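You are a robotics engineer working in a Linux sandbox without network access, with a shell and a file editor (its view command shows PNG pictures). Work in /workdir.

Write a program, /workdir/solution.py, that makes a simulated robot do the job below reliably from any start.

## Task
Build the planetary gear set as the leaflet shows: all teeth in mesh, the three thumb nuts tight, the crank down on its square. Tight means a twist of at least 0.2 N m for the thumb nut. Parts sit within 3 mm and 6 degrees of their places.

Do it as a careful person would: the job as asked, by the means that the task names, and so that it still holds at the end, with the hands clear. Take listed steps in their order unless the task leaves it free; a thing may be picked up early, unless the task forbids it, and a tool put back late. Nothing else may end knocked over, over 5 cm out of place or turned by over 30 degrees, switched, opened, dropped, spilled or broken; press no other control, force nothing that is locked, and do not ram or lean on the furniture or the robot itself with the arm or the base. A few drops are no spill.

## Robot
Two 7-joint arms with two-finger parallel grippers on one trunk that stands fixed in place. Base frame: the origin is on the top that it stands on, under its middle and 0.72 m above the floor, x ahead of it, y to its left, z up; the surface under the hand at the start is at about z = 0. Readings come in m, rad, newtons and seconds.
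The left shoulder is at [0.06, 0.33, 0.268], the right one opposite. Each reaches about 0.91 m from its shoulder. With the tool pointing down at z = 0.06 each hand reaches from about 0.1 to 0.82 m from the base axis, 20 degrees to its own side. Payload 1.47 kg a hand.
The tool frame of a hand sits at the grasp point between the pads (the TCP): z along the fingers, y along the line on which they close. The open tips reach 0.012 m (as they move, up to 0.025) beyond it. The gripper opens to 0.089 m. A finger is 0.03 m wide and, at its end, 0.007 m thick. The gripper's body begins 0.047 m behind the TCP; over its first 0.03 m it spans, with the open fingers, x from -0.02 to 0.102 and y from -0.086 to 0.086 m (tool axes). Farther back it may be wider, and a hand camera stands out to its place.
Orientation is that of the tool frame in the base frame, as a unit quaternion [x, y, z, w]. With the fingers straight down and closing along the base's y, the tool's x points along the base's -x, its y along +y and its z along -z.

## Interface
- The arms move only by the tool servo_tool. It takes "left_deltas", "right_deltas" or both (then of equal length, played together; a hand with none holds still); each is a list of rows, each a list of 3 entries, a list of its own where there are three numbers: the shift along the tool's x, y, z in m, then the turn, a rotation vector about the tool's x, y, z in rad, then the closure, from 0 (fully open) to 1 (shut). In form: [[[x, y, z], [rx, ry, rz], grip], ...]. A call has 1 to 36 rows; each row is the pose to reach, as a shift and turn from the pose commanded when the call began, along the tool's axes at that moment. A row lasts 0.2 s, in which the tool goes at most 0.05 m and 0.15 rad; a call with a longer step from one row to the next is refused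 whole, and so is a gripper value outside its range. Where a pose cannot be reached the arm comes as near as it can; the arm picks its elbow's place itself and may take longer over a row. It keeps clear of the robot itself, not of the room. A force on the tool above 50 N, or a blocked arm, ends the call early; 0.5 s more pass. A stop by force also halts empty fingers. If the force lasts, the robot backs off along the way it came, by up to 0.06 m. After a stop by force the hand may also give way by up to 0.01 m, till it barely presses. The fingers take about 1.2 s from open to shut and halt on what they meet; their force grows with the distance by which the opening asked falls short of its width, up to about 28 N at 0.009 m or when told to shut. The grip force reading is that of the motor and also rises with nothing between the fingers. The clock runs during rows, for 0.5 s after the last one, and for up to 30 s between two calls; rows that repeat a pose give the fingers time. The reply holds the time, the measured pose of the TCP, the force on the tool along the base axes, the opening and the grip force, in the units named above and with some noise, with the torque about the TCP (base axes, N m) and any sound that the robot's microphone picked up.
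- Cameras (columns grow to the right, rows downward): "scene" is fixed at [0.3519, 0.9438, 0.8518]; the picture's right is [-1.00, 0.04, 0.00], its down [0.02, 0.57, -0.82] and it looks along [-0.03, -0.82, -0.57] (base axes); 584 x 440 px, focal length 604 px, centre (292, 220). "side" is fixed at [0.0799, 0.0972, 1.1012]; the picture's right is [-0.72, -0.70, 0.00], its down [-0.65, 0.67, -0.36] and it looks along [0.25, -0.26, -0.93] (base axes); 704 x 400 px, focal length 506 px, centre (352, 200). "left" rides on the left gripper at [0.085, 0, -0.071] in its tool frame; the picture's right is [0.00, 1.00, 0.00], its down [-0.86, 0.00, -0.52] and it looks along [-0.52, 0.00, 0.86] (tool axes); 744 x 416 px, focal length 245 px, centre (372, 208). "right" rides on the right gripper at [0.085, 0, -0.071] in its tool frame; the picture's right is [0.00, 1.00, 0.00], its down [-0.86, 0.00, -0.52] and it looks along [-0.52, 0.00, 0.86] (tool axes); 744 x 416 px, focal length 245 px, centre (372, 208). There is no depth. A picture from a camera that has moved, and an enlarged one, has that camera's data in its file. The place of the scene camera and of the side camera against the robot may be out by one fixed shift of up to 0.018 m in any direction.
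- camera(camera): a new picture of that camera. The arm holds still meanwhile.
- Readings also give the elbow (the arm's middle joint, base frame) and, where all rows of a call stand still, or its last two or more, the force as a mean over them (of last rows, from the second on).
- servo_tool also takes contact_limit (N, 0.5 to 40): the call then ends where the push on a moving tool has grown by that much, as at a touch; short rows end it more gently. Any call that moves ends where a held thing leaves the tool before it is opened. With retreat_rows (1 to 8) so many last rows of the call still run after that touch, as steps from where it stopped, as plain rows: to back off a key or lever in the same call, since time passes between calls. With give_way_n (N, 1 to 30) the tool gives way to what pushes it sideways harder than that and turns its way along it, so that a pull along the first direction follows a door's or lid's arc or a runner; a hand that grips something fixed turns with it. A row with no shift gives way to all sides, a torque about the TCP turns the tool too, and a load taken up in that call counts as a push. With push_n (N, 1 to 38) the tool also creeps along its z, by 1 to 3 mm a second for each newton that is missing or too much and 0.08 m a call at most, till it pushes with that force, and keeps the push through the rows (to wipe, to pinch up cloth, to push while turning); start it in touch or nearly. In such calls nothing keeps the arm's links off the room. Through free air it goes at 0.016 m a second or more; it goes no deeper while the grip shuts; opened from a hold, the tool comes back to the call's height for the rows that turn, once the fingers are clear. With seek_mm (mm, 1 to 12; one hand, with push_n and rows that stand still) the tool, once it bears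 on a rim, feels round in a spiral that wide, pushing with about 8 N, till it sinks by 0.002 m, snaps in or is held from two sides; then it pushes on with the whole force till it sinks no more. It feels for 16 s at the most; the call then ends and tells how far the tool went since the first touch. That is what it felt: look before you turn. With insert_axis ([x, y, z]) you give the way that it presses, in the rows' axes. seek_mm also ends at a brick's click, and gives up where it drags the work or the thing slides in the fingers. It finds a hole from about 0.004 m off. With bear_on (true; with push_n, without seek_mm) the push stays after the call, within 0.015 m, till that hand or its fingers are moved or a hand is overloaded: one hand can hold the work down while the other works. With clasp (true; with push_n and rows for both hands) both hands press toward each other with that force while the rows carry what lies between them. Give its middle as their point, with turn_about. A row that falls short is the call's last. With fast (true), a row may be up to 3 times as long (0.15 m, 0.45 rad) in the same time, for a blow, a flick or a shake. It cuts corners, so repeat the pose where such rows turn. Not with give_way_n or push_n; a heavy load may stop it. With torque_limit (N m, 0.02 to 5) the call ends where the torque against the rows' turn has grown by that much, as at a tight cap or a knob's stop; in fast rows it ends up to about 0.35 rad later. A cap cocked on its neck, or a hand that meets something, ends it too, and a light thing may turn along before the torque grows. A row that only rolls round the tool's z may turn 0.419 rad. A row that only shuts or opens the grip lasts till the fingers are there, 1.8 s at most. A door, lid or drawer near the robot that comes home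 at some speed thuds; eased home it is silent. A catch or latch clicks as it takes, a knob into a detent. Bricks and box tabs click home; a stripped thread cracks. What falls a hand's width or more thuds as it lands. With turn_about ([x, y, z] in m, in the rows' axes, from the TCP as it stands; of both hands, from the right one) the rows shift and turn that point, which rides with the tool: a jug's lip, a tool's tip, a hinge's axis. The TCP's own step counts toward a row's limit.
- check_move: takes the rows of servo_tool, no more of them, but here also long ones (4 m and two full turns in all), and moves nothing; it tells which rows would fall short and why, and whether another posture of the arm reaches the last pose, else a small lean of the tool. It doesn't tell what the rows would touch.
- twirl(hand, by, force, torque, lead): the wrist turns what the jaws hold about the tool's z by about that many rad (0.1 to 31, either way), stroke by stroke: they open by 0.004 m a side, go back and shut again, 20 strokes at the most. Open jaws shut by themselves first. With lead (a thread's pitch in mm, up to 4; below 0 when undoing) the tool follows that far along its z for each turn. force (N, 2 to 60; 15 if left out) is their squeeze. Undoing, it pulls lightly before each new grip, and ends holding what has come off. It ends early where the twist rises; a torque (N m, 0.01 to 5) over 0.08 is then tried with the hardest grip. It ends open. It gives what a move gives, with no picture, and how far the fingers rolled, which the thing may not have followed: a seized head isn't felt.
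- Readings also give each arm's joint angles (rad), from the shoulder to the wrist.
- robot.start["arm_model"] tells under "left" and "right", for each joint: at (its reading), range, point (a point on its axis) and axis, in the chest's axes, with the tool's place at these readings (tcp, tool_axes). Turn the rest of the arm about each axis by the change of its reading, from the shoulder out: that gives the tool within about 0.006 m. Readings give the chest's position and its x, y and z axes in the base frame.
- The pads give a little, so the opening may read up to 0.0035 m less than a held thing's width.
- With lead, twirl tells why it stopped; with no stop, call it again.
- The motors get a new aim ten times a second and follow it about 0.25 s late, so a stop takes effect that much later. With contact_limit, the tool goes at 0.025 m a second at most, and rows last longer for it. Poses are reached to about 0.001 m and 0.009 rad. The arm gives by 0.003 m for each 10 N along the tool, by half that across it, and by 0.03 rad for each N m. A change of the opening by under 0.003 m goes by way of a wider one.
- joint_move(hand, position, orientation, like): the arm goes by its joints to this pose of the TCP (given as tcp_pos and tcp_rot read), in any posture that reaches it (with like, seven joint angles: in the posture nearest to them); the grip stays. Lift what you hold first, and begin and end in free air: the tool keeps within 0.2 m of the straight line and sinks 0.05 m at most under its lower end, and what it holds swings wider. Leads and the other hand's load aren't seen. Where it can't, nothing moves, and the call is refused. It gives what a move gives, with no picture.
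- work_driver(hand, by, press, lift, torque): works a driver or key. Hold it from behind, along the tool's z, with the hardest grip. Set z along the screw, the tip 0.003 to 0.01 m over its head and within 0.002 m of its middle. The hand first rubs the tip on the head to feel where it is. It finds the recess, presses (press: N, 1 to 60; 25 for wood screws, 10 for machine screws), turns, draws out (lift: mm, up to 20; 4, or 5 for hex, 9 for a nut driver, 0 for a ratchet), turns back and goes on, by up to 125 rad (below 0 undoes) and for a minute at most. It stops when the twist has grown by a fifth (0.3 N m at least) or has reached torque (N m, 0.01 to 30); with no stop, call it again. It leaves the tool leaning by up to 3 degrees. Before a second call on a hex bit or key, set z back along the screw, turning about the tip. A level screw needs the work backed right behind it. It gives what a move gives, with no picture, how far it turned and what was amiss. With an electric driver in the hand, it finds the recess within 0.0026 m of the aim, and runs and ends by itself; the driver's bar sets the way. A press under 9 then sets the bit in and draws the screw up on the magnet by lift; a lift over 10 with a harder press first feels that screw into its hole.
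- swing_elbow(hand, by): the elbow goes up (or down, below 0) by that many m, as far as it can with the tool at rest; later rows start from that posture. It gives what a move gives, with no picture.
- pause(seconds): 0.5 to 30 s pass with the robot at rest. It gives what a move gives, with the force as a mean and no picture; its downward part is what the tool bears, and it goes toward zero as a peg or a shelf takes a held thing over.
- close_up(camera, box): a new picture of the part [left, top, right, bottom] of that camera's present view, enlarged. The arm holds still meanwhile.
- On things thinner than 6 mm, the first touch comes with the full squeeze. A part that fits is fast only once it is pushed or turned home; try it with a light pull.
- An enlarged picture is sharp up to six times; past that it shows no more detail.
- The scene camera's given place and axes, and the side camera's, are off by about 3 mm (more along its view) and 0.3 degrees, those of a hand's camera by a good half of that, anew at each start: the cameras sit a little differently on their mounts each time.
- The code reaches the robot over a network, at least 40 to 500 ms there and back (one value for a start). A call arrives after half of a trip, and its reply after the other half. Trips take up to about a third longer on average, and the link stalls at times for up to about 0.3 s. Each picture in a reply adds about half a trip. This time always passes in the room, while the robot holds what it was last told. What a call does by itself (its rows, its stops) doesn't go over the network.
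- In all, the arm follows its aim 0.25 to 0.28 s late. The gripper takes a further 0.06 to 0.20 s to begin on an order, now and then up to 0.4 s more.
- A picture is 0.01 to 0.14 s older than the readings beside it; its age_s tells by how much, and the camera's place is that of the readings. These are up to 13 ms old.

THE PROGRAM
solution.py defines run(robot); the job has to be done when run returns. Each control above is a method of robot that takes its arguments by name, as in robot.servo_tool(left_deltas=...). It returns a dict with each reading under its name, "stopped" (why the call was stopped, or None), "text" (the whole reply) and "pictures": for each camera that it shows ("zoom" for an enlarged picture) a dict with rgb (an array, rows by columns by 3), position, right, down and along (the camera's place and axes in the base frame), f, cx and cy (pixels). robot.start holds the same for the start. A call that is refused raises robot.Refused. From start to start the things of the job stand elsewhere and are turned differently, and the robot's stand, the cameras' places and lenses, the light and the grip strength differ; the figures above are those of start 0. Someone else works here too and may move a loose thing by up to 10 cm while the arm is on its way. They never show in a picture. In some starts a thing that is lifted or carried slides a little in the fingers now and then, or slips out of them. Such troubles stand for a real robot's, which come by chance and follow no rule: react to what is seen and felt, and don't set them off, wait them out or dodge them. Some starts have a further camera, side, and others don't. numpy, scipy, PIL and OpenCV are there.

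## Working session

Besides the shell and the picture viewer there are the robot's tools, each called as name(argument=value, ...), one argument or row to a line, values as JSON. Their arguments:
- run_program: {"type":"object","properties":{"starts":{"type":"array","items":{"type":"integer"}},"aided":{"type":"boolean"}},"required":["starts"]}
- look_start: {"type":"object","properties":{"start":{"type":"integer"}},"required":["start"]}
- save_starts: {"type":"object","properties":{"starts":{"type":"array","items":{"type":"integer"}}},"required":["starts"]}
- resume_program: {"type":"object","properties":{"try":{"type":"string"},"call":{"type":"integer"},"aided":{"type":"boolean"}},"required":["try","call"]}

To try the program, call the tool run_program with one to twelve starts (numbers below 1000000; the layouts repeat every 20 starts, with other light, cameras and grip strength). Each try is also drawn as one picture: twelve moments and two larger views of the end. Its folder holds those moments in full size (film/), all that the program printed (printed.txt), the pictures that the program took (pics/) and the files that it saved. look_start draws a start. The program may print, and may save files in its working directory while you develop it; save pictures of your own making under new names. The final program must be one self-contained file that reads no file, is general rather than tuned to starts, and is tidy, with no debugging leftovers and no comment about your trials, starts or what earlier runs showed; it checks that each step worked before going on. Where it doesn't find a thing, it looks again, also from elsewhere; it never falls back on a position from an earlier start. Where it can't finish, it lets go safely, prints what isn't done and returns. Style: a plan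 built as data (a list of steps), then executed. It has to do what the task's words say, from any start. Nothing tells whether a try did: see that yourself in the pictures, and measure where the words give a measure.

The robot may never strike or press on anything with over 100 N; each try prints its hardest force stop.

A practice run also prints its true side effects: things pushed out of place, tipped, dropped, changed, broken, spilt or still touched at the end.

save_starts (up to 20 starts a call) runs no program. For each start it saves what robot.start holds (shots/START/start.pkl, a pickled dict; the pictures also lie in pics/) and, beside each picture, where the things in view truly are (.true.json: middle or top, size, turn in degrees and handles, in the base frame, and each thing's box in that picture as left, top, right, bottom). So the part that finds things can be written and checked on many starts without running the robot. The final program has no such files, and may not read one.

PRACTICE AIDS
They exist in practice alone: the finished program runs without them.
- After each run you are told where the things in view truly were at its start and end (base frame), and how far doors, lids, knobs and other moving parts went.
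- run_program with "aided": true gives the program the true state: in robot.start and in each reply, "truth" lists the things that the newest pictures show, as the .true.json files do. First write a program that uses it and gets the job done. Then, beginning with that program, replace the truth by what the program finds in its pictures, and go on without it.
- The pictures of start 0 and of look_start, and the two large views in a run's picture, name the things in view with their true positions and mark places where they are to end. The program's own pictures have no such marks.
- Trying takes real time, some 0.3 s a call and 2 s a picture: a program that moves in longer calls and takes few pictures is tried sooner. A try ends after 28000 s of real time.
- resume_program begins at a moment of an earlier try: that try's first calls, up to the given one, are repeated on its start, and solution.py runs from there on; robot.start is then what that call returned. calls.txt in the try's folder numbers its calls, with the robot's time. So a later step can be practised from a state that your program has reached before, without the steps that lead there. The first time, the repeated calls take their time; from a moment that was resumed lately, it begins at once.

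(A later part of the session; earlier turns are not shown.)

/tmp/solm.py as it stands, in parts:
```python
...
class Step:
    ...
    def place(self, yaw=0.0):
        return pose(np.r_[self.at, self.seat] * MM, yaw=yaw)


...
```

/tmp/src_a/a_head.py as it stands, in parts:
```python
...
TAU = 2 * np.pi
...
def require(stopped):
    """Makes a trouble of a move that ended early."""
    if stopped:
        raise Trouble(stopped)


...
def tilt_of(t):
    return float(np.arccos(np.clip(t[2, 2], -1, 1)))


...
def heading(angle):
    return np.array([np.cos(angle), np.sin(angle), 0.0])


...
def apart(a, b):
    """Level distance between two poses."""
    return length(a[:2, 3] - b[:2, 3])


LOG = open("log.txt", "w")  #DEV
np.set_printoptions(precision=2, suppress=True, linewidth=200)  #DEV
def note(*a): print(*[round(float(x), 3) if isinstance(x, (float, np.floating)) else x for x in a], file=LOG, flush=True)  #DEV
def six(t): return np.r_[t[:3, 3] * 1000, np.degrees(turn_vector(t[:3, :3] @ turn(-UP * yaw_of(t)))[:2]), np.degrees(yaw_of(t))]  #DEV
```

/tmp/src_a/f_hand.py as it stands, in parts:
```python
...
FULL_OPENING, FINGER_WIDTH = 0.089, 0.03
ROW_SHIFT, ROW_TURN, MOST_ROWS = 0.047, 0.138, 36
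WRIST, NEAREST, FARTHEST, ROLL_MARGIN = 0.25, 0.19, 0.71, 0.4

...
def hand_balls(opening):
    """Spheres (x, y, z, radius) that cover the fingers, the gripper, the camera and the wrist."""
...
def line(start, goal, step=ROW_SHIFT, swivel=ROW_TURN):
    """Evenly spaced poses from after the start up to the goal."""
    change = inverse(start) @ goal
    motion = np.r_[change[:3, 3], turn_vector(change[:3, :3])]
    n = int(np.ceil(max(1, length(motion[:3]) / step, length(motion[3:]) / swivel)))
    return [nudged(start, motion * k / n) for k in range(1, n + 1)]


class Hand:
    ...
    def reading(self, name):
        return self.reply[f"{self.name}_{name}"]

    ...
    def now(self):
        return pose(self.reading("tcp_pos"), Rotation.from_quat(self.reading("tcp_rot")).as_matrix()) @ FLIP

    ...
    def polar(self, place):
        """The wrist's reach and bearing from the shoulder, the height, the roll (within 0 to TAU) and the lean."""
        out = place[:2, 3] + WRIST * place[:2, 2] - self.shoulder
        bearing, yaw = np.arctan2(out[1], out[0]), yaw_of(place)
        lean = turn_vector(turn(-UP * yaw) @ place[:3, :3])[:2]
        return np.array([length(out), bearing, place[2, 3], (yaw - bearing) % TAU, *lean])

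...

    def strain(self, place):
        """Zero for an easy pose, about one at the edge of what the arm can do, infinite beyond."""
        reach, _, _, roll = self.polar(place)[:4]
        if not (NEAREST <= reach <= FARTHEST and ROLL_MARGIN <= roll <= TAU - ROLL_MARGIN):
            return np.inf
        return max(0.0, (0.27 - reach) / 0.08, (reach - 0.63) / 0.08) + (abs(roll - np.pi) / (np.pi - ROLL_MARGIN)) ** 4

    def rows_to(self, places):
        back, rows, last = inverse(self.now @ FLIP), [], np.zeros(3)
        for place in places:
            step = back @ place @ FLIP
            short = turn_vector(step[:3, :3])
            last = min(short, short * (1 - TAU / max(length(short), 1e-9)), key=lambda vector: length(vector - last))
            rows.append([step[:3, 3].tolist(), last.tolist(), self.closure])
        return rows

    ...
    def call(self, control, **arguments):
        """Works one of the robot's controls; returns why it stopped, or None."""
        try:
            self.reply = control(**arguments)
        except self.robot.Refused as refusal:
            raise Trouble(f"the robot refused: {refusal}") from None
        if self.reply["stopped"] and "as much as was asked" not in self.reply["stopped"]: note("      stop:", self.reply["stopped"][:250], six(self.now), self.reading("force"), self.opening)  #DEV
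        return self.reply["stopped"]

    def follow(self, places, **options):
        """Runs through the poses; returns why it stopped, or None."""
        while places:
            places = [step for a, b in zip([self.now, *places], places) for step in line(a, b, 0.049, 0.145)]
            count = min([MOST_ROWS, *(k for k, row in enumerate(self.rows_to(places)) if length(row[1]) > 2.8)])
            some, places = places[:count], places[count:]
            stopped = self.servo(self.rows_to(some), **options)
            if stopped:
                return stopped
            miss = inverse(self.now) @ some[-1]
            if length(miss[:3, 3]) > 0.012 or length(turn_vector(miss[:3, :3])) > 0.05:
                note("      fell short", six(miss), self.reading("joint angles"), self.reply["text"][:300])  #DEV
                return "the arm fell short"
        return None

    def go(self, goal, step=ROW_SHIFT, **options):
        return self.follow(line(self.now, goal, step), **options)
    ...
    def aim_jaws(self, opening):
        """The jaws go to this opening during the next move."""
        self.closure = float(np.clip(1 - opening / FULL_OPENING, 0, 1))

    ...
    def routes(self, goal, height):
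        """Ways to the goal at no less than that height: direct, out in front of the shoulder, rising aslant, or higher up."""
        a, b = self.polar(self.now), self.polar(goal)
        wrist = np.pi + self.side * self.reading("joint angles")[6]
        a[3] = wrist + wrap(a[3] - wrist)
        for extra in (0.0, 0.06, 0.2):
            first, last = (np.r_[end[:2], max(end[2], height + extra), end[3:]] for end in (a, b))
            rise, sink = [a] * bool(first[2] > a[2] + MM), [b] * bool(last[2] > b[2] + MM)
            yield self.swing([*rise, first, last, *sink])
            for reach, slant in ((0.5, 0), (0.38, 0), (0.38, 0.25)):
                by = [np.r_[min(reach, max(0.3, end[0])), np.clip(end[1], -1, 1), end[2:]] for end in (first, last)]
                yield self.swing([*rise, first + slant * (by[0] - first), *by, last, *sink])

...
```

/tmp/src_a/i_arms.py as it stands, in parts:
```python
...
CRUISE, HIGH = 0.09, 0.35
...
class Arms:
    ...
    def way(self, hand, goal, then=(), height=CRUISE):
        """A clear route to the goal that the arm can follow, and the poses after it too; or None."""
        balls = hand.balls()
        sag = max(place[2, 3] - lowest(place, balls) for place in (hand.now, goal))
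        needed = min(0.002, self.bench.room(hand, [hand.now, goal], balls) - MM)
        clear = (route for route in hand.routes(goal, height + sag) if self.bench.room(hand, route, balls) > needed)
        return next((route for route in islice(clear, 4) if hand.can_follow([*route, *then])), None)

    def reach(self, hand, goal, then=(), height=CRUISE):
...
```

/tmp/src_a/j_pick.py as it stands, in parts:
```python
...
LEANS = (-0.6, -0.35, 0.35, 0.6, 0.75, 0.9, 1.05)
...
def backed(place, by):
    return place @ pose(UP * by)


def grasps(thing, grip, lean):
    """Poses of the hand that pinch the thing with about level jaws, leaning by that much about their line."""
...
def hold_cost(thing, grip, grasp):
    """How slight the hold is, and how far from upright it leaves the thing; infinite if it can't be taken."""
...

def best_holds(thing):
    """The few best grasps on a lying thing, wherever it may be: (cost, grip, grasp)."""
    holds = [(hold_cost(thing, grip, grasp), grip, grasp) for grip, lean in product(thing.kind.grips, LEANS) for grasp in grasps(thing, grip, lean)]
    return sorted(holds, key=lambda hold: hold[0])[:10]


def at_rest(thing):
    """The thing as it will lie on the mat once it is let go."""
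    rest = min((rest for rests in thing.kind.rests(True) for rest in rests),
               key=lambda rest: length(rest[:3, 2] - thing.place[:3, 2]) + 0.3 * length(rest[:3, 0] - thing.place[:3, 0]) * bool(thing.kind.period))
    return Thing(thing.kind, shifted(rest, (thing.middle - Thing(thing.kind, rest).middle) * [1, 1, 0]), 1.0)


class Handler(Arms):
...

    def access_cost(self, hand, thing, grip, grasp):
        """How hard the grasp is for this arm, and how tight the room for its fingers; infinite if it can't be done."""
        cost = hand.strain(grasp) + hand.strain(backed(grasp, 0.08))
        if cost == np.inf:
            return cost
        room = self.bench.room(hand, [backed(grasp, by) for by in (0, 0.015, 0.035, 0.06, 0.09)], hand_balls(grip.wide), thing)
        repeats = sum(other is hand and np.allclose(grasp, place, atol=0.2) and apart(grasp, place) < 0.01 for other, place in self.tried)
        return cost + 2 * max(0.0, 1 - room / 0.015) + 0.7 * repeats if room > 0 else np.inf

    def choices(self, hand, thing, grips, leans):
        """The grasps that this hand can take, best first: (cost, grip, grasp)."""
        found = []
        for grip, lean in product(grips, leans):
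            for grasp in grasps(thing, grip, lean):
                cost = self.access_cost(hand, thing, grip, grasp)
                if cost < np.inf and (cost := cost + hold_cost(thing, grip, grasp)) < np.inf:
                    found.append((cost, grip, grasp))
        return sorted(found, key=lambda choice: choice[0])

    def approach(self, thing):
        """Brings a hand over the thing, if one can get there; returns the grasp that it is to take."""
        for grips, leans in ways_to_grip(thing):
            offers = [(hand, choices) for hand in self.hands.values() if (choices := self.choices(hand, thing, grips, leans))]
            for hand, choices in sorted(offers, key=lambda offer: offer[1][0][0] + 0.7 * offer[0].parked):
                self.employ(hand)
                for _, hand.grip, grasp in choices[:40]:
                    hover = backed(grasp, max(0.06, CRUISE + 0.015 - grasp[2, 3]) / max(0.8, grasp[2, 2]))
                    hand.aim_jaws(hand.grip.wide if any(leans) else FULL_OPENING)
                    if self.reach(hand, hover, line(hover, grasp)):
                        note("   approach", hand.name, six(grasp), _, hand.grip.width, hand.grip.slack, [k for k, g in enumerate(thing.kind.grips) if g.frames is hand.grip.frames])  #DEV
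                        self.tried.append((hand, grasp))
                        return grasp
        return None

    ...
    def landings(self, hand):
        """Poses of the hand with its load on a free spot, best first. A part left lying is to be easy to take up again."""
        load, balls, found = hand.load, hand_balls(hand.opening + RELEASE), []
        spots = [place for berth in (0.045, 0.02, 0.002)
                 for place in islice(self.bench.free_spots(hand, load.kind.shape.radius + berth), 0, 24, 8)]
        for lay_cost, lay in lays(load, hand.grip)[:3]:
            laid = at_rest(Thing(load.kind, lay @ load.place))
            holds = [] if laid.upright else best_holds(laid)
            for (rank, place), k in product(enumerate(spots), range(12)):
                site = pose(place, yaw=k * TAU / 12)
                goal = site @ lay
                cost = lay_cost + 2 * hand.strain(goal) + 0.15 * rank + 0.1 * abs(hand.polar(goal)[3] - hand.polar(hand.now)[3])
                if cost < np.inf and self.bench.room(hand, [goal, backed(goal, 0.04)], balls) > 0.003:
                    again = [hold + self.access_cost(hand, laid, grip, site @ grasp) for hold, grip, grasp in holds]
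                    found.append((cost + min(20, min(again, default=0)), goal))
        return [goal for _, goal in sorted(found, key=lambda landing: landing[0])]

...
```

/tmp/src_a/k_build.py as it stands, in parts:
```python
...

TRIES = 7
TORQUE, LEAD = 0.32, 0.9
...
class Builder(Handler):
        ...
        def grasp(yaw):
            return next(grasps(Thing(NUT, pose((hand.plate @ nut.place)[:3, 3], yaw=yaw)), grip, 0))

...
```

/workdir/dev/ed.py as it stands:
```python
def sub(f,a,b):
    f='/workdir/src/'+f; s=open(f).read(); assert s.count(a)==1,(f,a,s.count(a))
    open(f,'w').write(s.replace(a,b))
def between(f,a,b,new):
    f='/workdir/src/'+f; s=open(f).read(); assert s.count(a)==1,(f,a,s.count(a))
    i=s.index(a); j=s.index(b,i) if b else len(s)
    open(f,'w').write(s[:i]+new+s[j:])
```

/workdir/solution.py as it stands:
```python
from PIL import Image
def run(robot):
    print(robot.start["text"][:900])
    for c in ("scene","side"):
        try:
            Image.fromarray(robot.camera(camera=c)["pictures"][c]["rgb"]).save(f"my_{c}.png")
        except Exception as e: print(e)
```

resume_program(
  try="018_start207",
  call=230,
)

```text
start 207: the program ran to its end; ended at 401 s after 2 calls; force stops 0; side effects: none; picture: runs/019_start207/film.png
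truly, at the start (base frame, m): flanged bush middle [0.241, -0.054, 0.018], turned 159.0 degrees; flanged bush middle [0.236, 0.238, 0.018], turned 124.0 degrees; flanged bush middle [0.28, -0.171, 0.018], turned 149.0 degrees; flanged bush middle [0.158, -0.085, 0.018], turned 151.0 degrees; sun gear middle [0.371, -0.281, 0.033], turned 146.0 degrees; planet gear middle [0.229, -0.273, 0.016], turned 81.0 degrees; planet gear middle [0.134, -0.217, 0.016], turned 125.0 degrees; planet gear middle [0.411, -0.522, 0.016], turned -176.0 degrees; ring gear middle [0.421, 0.101, 0.012], turned 9.0 degrees; gear bridge middle [0.511, -0.319, 0.008], turned -60.0 degrees; crank middle [0.69, -0.442, 0.025], turned -140.0 degrees; thumb nut middle [0.265, 0.027, 0.011], turned -71.0 degrees; thumb nut middle [0.299, -0.313, 0.011], turned -147.0 degrees; thumb nut middle [0.384, -0.4, 0.011], turned -40.0 degrees; gear set leaflet middle [0.67, -0.16, 0.133], turned -90.0 degrees; lower arm middle [0.311, -0.809, 0.067], turned -90.0 degrees
truly, at the end (base frame, m): flanged bush middle [0.406, -0.14, 0.028], turned 159.0 degrees; flanged bush middle [0.236, 0.238, 0.018], turned 124.0 degrees; flanged bush middle [0.454, -0.14, 0.028], turned 172.0 degrees; flanged bush middle [0.203, -0.086, 0.009], turned 115.0 degrees; sun gear middle [0.371, -0.281, 0.033], turned 146.0 degrees; planet gear middle [0.229, -0.273, 0.016], turned 81.0 degrees; planet gear middle [0.134, -0.217, 0.016], turned 125.0 degrees; planet gear middle [0.411, -0.522, 0.016], turned -176.0 degrees; ring gear middle [0.421, 0.101, 0.012], turned 9.0 degrees; gear bridge middle [0.511, -0.319, 0.008], turned -60.0 degrees; crank middle [0.69, -0.442, 0.025], turned -140.0 degrees; thumb nut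 middle [0.265, 0.027, 0.011], turned -71.0 degrees; thumb nut middle [0.299, -0.313, 0.011], turned -147.0 degrees; thumb nut middle [0.384, -0.4, 0.011], turned -40.0 degrees; gear set leaflet middle [0.67, -0.16, 0.133], turned -90.0 degrees; lower arm middle [0.311, -0.809, 0.067], turned -90.0 degrees
clock: 401.0
left_tcp_pos: [0.3726, -0.0544, 0.1158]
left_tcp_rot: [-0.581, 0.679, -0.293, -0.339]
left_force: [-0.8, 0.3, -0.8]
left_wrist_torque: [0.0, 0.01, 0.03]
left_opening: 0.0326
left_grip_force: 0.1
left_joint angles: [-0.764, 1.03, 1.306, 2.503, -0.503, 0.105, -0.981]
left_elbow: [0.2806, 0.4714, 0.4055]
right_tcp_pos: [0.191, -0.7815, 0.3787]
right_tcp_rot: [0.989, -0.148, -0.004, 0.0]
right_force: [0.0, -0.4, -0.6]
right_wrist_torque: [0.01, -0.01, 0.03]
right_opening: 0.0889
right_grip_force: 0.0
right_joint angles: [-0.695, -0.012, -0.585, 1.62, -0.014, 1.536, -0.981]
right_elbow: [0.0723, -0.3767, 0.5617]
left joints allow a turn about the tool's z of: [2.618, -5.411]
chest position: [0.0001, 0.0001, 0.2679]
chest axes: [[1.0, 0.0001, 0.0], [-0.0001, 1.0, 0.0], [0.0, 0.0, 1.0]]
```

```bash
cd /workdir && ls runs/019_start207/ runs/019_start207/film; ./py -c "
from PIL import Image
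import glob
ims=[Image.open(f) for f in sorted(glob.glob('runs/019_start207/my_*.png'))]
W=sum(i.width for i in ims);H=max(i.height for i in ims)
o=Image.new('RGB',(W,H));x=0
for i in ims:o.paste(i,(x,0));x+=i.width
o.save('/tmp/v.png');print(o.size)"
```

```text
runs/019_start207/:
calls.txt
film
film.png
my_scene.png
my_side.png
pics
printed.txt
solution.py

runs/019_start207/film:
00_0s.png
01_17s.png
02_57s.png
03_78s.png
04_99s.png
05_124s.png
06_154s.png
07_186s.png
08_233s.png
09_286s.png
10_363s.png
11_401s.png
(1288, 440)
```

View /tmp/v.png

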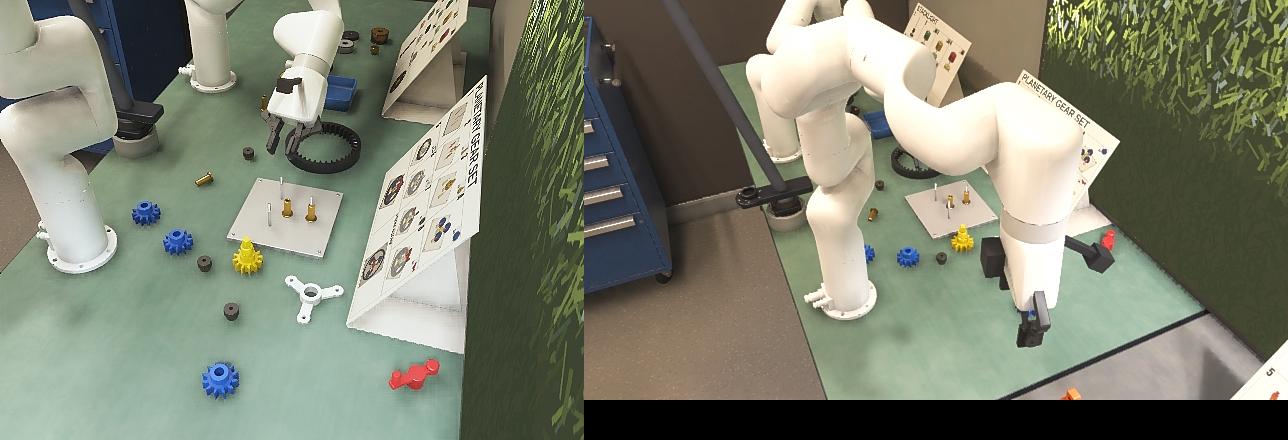

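resume_program(
  try="018_start207",
  call=231,
)

```text
start 207: the program ran to its end; ended at 403 s after 2 calls; force stops 0; side effects: none; picture: runs/020_start207/film.png
truly, at the start (base frame, m): flanged bush middle [0.241, -0.054, 0.018], turned 159.0 degrees; flanged bush middle [0.236, 0.238, 0.018], turned 124.0 degrees; flanged bush middle [0.28, -0.171, 0.018], turned 149.0 degrees; flanged bush middle [0.158, -0.085, 0.018], turned 151.0 degrees; sun gear middle [0.371, -0.281, 0.033], turned 146.0 degrees; planet gear middle [0.229, -0.273, 0.016], turned 81.0 degrees; planet gear middle [0.134, -0.217, 0.016], turned 125.0 degrees; planet gear middle [0.411, -0.522, 0.016], turned -176.0 degrees; ring gear middle [0.421, 0.101, 0.012], turned 9.0 degrees; gear bridge middle [0.511, -0.319, 0.008], turned -60.0 degrees; crank middle [0.69, -0.442, 0.025], turned -140.0 degrees; thumb nut middle [0.265, 0.027, 0.011], turned -71.0 degrees; thumb nut middle [0.299, -0.313, 0.011], turned -147.0 degrees; thumb nut middle [0.384, -0.4, 0.011], turned -40.0 degrees; gear set leaflet middle [0.67, -0.16, 0.133], turned -90.0 degrees; lower arm middle [0.311, -0.809, 0.067], turned -90.0 degrees
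truly, at the end (base frame, m): flanged bush middle [0.406, -0.14, 0.028], turned 159.0 degrees; flanged bush middle [0.454, -0.14, 0.028], turned 172.0 degrees; flanged bush middle [0.203, -0.086, 0.009], turned 115.0 degrees; sun gear middle [0.371, -0.281, 0.033], turned 146.0 degrees; planet gear middle [0.229, -0.273, 0.016], turned 81.0 degrees; planet gear middle [0.134, -0.217, 0.016], turned 125.0 degrees; planet gear middle [0.411, -0.522, 0.016], turned -176.0 degrees; ring gear middle [0.421, 0.101, 0.012], turned 9.0 degrees; gear bridge middle [0.511, -0.319, 0.008], turned -60.0 degrees; crank middle [0.69, -0.442, 0.025], turned -140.0 degrees; thumb nut middle [0.265, 0.027, 0.011], turned -71.0 degrees; thumb nut middle [0.299, -0.313, 0.011], turned -147.0 degrees; thumb nut middle [0.384, -0.4, 0.011], turned -40.0 degrees; lower arm middle [0.311, -0.809, 0.067], turned -90.0 degrees; arm turret middle [0.186, -0.801, 0.028], turned -90.0 degrees; scrap tray middle [0.391, 0.335, 0.018], turned -90.0 degrees
clock: 402.4
left_tcp_pos: [0.2903, -0.0172, 0.114]
left_tcp_rot: [-0.447, 0.75, -0.259, -0.414]
left_force: [-0.8, 0.3, -0.7]
left_wrist_torque: [0.0, 0.01, 0.03]
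left_opening: 0.0326
left_grip_force: 0.1
left_joint angles: [-0.977, 1.253, 1.367, 2.611, -0.52, 0.429, -1.279]
left_elbow: [0.2596, 0.5344, 0.3475]
right_tcp_pos: [0.1913, -0.7814, 0.3787]
right_tcp_rot: [0.989, -0.148, -0.004, 0.0]
right_force: [0.0, -0.4, -0.6]
right_wrist_torque: [0.01, -0.01, 0.03]
right_opening: 0.0889
right_grip_force: 0.0
right_joint angles: [-0.693, -0.012, -0.585, 1.62, -0.014, 1.536, -0.981]
right_elbow: [0.0723, -0.3767, 0.5617]
left joints allow a turn about the tool's z of: [2.269, -5.585]
the left forearm leant on something, up to 44 N
chest position: [0.0001, 0.0001, 0.2679]
chest axes: [[1.0, 0.0001, 0.0001], [-0.0001, 1.0, 0.0002], [-0.0001, -0.0002, 1.0]]
hardest press of base, trunk or arm
```

```bash
cd /workdir && cat dev/ed.py && cat > /tmp/e.py <<'E'
from ed import *
sub("f_hand.py", "WRIST, NEAREST, FARTHEST, ROLL_MARGIN = 0.25, 0.19, 0.71, 0.4", "WRIST, NEAREST, FARTHEST, ROLL_MARGIN, MOST_SWAY = 0.25, 0.19, 0.71, 0.4, 0.6")
between("f_hand.py", "    def strain(self, place):", "    def rows_to(self, places):", '''    def sway(self, place):
        """How far the hand leans out of the arm's upright plane. The elbow follows that lean, and sinks."""
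        return abs(place[:3, 2] @ heading(self.polar(place)[1] + TAU / 4))

    def strain(self, place):
        """Zero for an easy pose, about one at the edge of what the arm can do, infinite beyond."""
        (reach, _, _, roll), sway = self.polar(place)[:4], self.sway(place) / MOST_SWAY
        twist = abs(roll - np.pi) / (np.pi - ROLL_MARGIN)
        if not NEAREST <= reach <= FARTHEST or max(twist, sway) > 1:
            return np.inf
        return max(0.0, (0.27 - reach) / 0.08, (reach - 0.63) / 0.08) + twist ** 4 + sway ** 4

''')
sub("f_hand.py", "np.clip(end[1], -1, 1), end[2:]] for end in (first, last)]", "np.clip(end[1], -1, 1), end[2:4], 0, 0] for end in (first, last)]")
sub("f_hand.py", '''Ways to the goal at no less than that height: direct, out in front of the shoulder, rising aslant, or higher up.''',
 '''Ways to the goal at no less than that height: direct, upright in front of the shoulder, rising aslant, or higher up.''')
sub("i_arms.py", '''        clear = (route for route in hand.routes(goal, height + sag) if self.bench.room(hand, route, balls) > needed)
''', '''        clear = (route for route in hand.routes(goal, height + sag)
                 if max(map(hand.sway, route)) < MOST_SWAY + 0.05 and self.bench.room(hand, route, balls) > needed)
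''')
sub("f_hand.py", '''        return self.reply["stopped"]

''', '''        ELBOW.write(f"{self.reply['clock']} {self.name} {self.sway(self.now):.3f} {np.degrees(tilt_of(self.now)):.1f} {self.now[2, 3]:.3f} {self.polar(self.now)[0]:.3f} {' '.join(map(str, self.reading('elbow')))} {' '.join(map(str, self.reading('joint angles')))}\\n"); ELBOW.flush()  #DEV
        if "leant" in self.reply["text"]: note("      LEANT", self.reply["text"][self.reply["text"].find("leant") - 20:][:200], self.reading("elbow"))  #DEV
        return self.reply["stopped"]

''')
sub("a_head.py", 'LOG = open("log.txt", "w")  #DEV', 'LOG, ELBOW = open("log.txt", "w"), open("elbow.txt", "w")  #DEV')

between("j_pick.py", "    def access_cost(self, hand, thing, grip, grasp):", "    def choices(self, hand", '''    def access_cost(self, hand, thing, grip, grasp):
        """How hard the grasp is for this arm, and how tight the room for its fingers; infinite if it can't be done."""
        cost = hand.strain(grasp) + hand.strain(backed(grasp, 0.08))
        repeats = sum(other is hand and np.allclose(grasp, place, atol=0.3) and apart(grasp, place) < 0.025 for other, place in self.tried)
        if cost == np.inf or repeats > 1:
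            return np.inf
        room = self.bench.room(hand, [backed(grasp, by) for by in (0, 0.015, 0.035, 0.06, 0.09)], hand_balls(grip.wide), thing)
        return cost + 2 * max(0.0, 1 - room / 0.015) + 2 * repeats if room > 0 else np.inf

''')
between("j_pick.py", "                for _, hand.grip, grasp in choices[:40]:", "        return None\n\n    def sight", '''                for _, grip, grasp in choices[:40]:
                    hover = backed(grasp, max(0.06, CRUISE + 0.015 - grasp[2, 3]) / max(0.8, grasp[2, 2]))
                    hand.aim_jaws(grip.wide if any(leans) else FULL_OPENING)
                    if route := self.way(hand, hover, line(hover, grasp)):
                        note("   approach", hand.name, six(grasp), _, grip.width, grip.slack, [k for k, g in enumerate(thing.kind.grips) if g.frames is grip.frames])  #DEV
                        self.tried.append((hand, grasp))
                        hand.grip = grip
                        require(hand.follow(route))
                        return grasp
''')
between("j_pick.py", "def best_holds(thing):", "def at_rest(thing):", '''def best_holds(thing):
    """A few good grasps on the thing, wherever it may be: (cost, grip, grasp)."""
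    grips = thing.kind.grips
    if thing.upright:
        return [(0.0, grips[0], grasp) for grasp in grasps(thing, grips[0], 0)][::1 + len(grips[0].frames) // 6]
    holds = [(hold_cost(thing, grip, grasp), grip, grasp) for grip, lean in product(grips, LEANS) for grasp in grasps(thing, grip, lean)]
    return sorted(holds, key=lambda hold: hold[0])[:10]


''')
sub("j_pick.py", "holds = [] if laid.upright else best_holds(laid)", "holds = best_holds(laid)")
sub("j_pick.py", "best first. A part left lying is to be easy to take up again.", "best first. The part is to be easy to take up again.")
sub("j_pick.py", "min(20, min(again, default=0))", "min([20, *again])")
sub("k_build.py", "TRIES = 7", "TRIES = 10")
E
./py /tmp/e.py 2>&1 | tail -5; cat py; cat dev/t_land.py
```

```text
def sub(f,a,b):
    f='/workdir/src/'+f; s=open(f).read(); assert s.count(a)==1,(f,a,s.count(a))
    open(f,'w').write(s.replace(a,b))
def between(f,a,b,new):
    f='/workdir/src/'+f; s=open(f).read(); assert s.count(a)==1,(f,a,s.count(a))
    i=s.index(a); j=s.index(b,i) if b else len(s)
    open(f,'w').write(s[:i]+new+s[j:])
#!/bin/sh
from t_hunt import *
run='017_start1'; b=builder(); be=b.bench
M={'left':np.array([-0.34,-1.16,-1.96,-0.02,0.5,1.13])/1000,'right':np.array([0.48,1.26,-0.91,0.44,0.41,-0.23])/1000}
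be.plate=pose([0.40584,-0.14,0]); be.leaflets=[pose([0.526,0.491,0]),pose([0.5557,-0.112,0],yaw=-0.05)]
be.built=[Thing(s.kind,s.place()) for s in PLAN[:6]]
be.views=[view(run,n,M[n[4:]]) for n in '522_right 525_right 528_right 535_left 539_left'.split()]
found=[t for v in be.views for t in be.spot(b.active,v,PARTS)]
be.take_stock(list(filter(be.on_the_mat,found))); keep=[t for t in be.loose if not (t.kind is PLANET and t.middle[1]>-0.2)]
rng=np.random.default_rng(0)
for kind,ri in ((BUSH,1),(PLANET,1),(PLANET,3),(CRANK,4),(CRANK,6),(NUT,3),(SUN,1),(RING,0),(BRIDGE,0)):
  for hand in b.hands.values():
    th=Thing(kind,shifted(list(kind.rests(True))[ri][0],[0.27,0.06,0])); msg=[]
    for n in range(4):
        be.loose=keep+[th]; t=time.time(); ch=None
        for grips,leans in (ways_to_grip(th) if n or th.upright or kind is CRANK else [(kind.grips,(0.0,))]):
            ch=b.choices(hand,th,grips,leans)
            if ch: break
        if not ch: msg.append('nograsp'); break
        c,hand.grip,g=ch[0]; hand.load=Thing(kind,inverse(g)@th.place); be.loose=keep
        hand.reply=dict(hand.reply); hand.reply[hand.name+'_opening']=hand.grip.shut; t1=time.time()
        L=b.landings(hand)
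        if not L: msg.append('noland'); break
        p=L[0]@hand.load.place; msg.append((round(np.degrees(tilt_of(g))),(p[:2,3]*1000).round().tolist(),round(np.degrees(tilt_of(p))),round(t1-t,1),round(time.time()-t1,1)))
        if tilt_of(p)<0.3: break
        rest=min((r for R in kind.rests(True) for r in R),key=lambda r:length(r[:3,2]-p[:3,2])+0.01*length(r[:3,0]-p[:3,0]))
        th=Thing(kind,shifted(rest,(Thing(kind,p).middle-Thing(kind,rest).middle)*[1,1,0]))
    hand.load=None
    print(kind.name,ri,hand.name,msg,flush=True)
```

```bash
cd /workdir && cat src/*.py > solution.py && head -30 dev/t_hunt.py && cd /tmp && time /workdir/py /workdir/dev/t_land.py 2>&1 | grep -v "^ " | cut -c1-230
```

```text
from vis import *
import time
G=load_src(); globals().update({k:v for k,v in G.items() if not k.startswith('__')})
def pic(path):
    d=json.load(open(path+'.json')); d['rgb']=cv2.imread(path+'.png')[...,::-1].copy(); return d
def view(run,name,mount=None):
    v=View(pic(f'/workdir/runs/{run}/pics/{name}'),mount); v.blocks=[(finger_shape(0.089),v.stated@inverse(CAMERA))]; return v
class R:
    class Refused(Exception): pass
def builder():
    r=R(); r.start=pickle.load(open('/workdir/shots/0/start.pkl','rb')); return Builder(r)
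if __name__=='__main__':
    run='015_start116'; b=builder(); be=b.bench
    M={'left':np.array([-0.33,0.05,0.,1.42,2.43,1.86])/1000,'right':np.array([-0.17,-0.18,2.26,0.87,-0.35,0.09])/1000}
    be.plate=pose([0.4056,-0.0401,0],yaw=-0.001); be.disturbed=True
    for built,names,zooms,zh in (([PLAN[0]],'103_right 107_right 110_right 118_left 122_left','086_zoom 089_zoom 093_zoom','left'),
                              (PLAN[:3],'428_right 431_right 434_right 442_left 445_left','418_zoom 421_zoom 424_zoom','right')):
        be.built=[Thing(s.kind,s.place()) for s in built]; be.loose=[]
        be.views=[view(run,n,M[n[4:]]) for n in names.split()]
        be.leaflets=find_leaflets(be.views); hand=b.hands[zh]; t=time.time()
        found=[t for v in be.views for t in be.spot(hand,v,PARTS)]
        be.take_stock(list(filter(be.on_the_mat,found))); print('spot',time.time()-t,[k.name for k in be.lacking()]); t=time.time()
        for g in distinct(be.hunt(hand,be.views,BUSH),0.06)[:4]: print(six(g.place),g.merit)
        print('hunt',time.time()-t); t=time.time()
        vs=[view(run,n,M[zh]) for n in zooms.split()]
        for g in be.hunt(hand,vs,BUSH)[:8]: print('  ',six(g.place),g.merit)
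        print('hunt',time.time()-t); t=time.time()
        be.locate(hand,vs,BUSH); print('locate',time.time()-t); t=time.time()
        th=[t for t in be.loose if t.kind is BUSH and not be.on_the_mat(t)][0]; print(six(th.place),th.merit)
        for grips,leans in ways_to_grip(th):
bush 1 left [(0, [266.0, -62.0], 98, 0.3, 6.6), (34, [226.0, -180.0], 1, 1.2, 1.0)]
bush 1 right [(0, [266.0, 22.0], 98, 0.3, 6.2), (34, [246.0, 80.0], 1, 1.3, 1.1)]
planet gear 1 left [(0, [246.0, -104.0], 90, 0.1, 4.7), (20, [225.0, -178.0], 7, 0.4, 1.0)]
planet gear 1 right [(0, [266.0, 24.0], 90, 0.1, 5.5), (34, [246.0, 140.0], 1, 0.4, 1.6)]
planet gear 3 left [(0, [220.0, -170.0], 134, 0.2, 2.8), (0, [246.0, -104.0], 91, 0.4, 2.7), (20, [225.0, -178.0], 7, 0.4, 1.0)]
planet gear 3 right [(0, [276.0, 46.0], 134, 0.2, 3.4), (0, [266.0, 56.0], 91, 0.5, 2.6), (34, [266.0, 41.0], 4, 0.4, 1.6)]
crank 4 left [(0, [221.0, 80.0], 90, 0.3, 4.3), (52, [226.0, 20.0], 1, 0.3, 1.5)]
crank 4 right [(0, [201.0, 60.0], 90, 0.4, 6.4), (60, [226.0, 61.0], 1, 0.3, 2.3)]
crank 6 left [(0, [206.0, -193.0], 163, 1.3, 7.5), (0, [206.0, -193.0], 163, 1.0, 7.3), (0, [206.0, -193.0], 163, 1.0, 7.3), (0, [206.0, -193.0], 163, 1.0, 7.9)]
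crank 6 right [(0, [220.0, 56.0], 163, 1.6, 9.1), (0, [220.0, 56.0], 163, 1.2, 9.1), (0, [220.0, 56.0], 163, 1.2, 9.2), (0, [220.0, 56.0], 163, 1.2, 9.3)]
thumb nut 3 left [(0, [206.0, -200.0], 180, 0.1, 6.0), (60, [241.0, 31.0], 94, 0.7, 4.7), (20, [245.0, -159.0], 7, 0.2, 1.1)]
thumb nut 3 right [(0, [226.0, 80.0], 180, 0.2, 5.0), (34, [221.0, 71.0], 103, 0.8, 3.4), (20, [225.0, 79.0], 7, 0.1, 1.3)]
sun gear 1 left [(0, [286.0, 50.0], 113, 0.1, 5.2), (34, [206.0, -191.0], 16, 0.4, 2.9)]
sun gear 1 right [(0, [246.0, 50.0], 113, 0.1, 6.7), (34, [241.0, 132.0], 16, 0.3, 4.0)]
ring gear 0 left [(0, [206.0, -200.0], 0, 0.1, 0.7)]
ring gear 0 right [(0, [326.0, -500.0], 0, 0.1, 2.9)]
bridge 0 left [(0, [226.0, -200.0], 0, 0.1, 2.2)]
bridge 0 right [(0, [206.0, 120.0], 0, 0.1, 3.3)]
real	3m22.926s
user	3m27.285s
sys	0m0.474s
```

```bash
cd /workdir && cat > /tmp/scen.py <<'E'
SALT = 3
def scenario(d):
    modes = ["mat", "plate", "edge", "thing"]
    return {k: str(d.choice(modes, p=[0.3, 0.4, 0.15, 0.15])) for k in range(4)}, 4
E
cat src/*.py dev/inject.py /tmp/scen.py > solution.py
```

```text
(no output)
```

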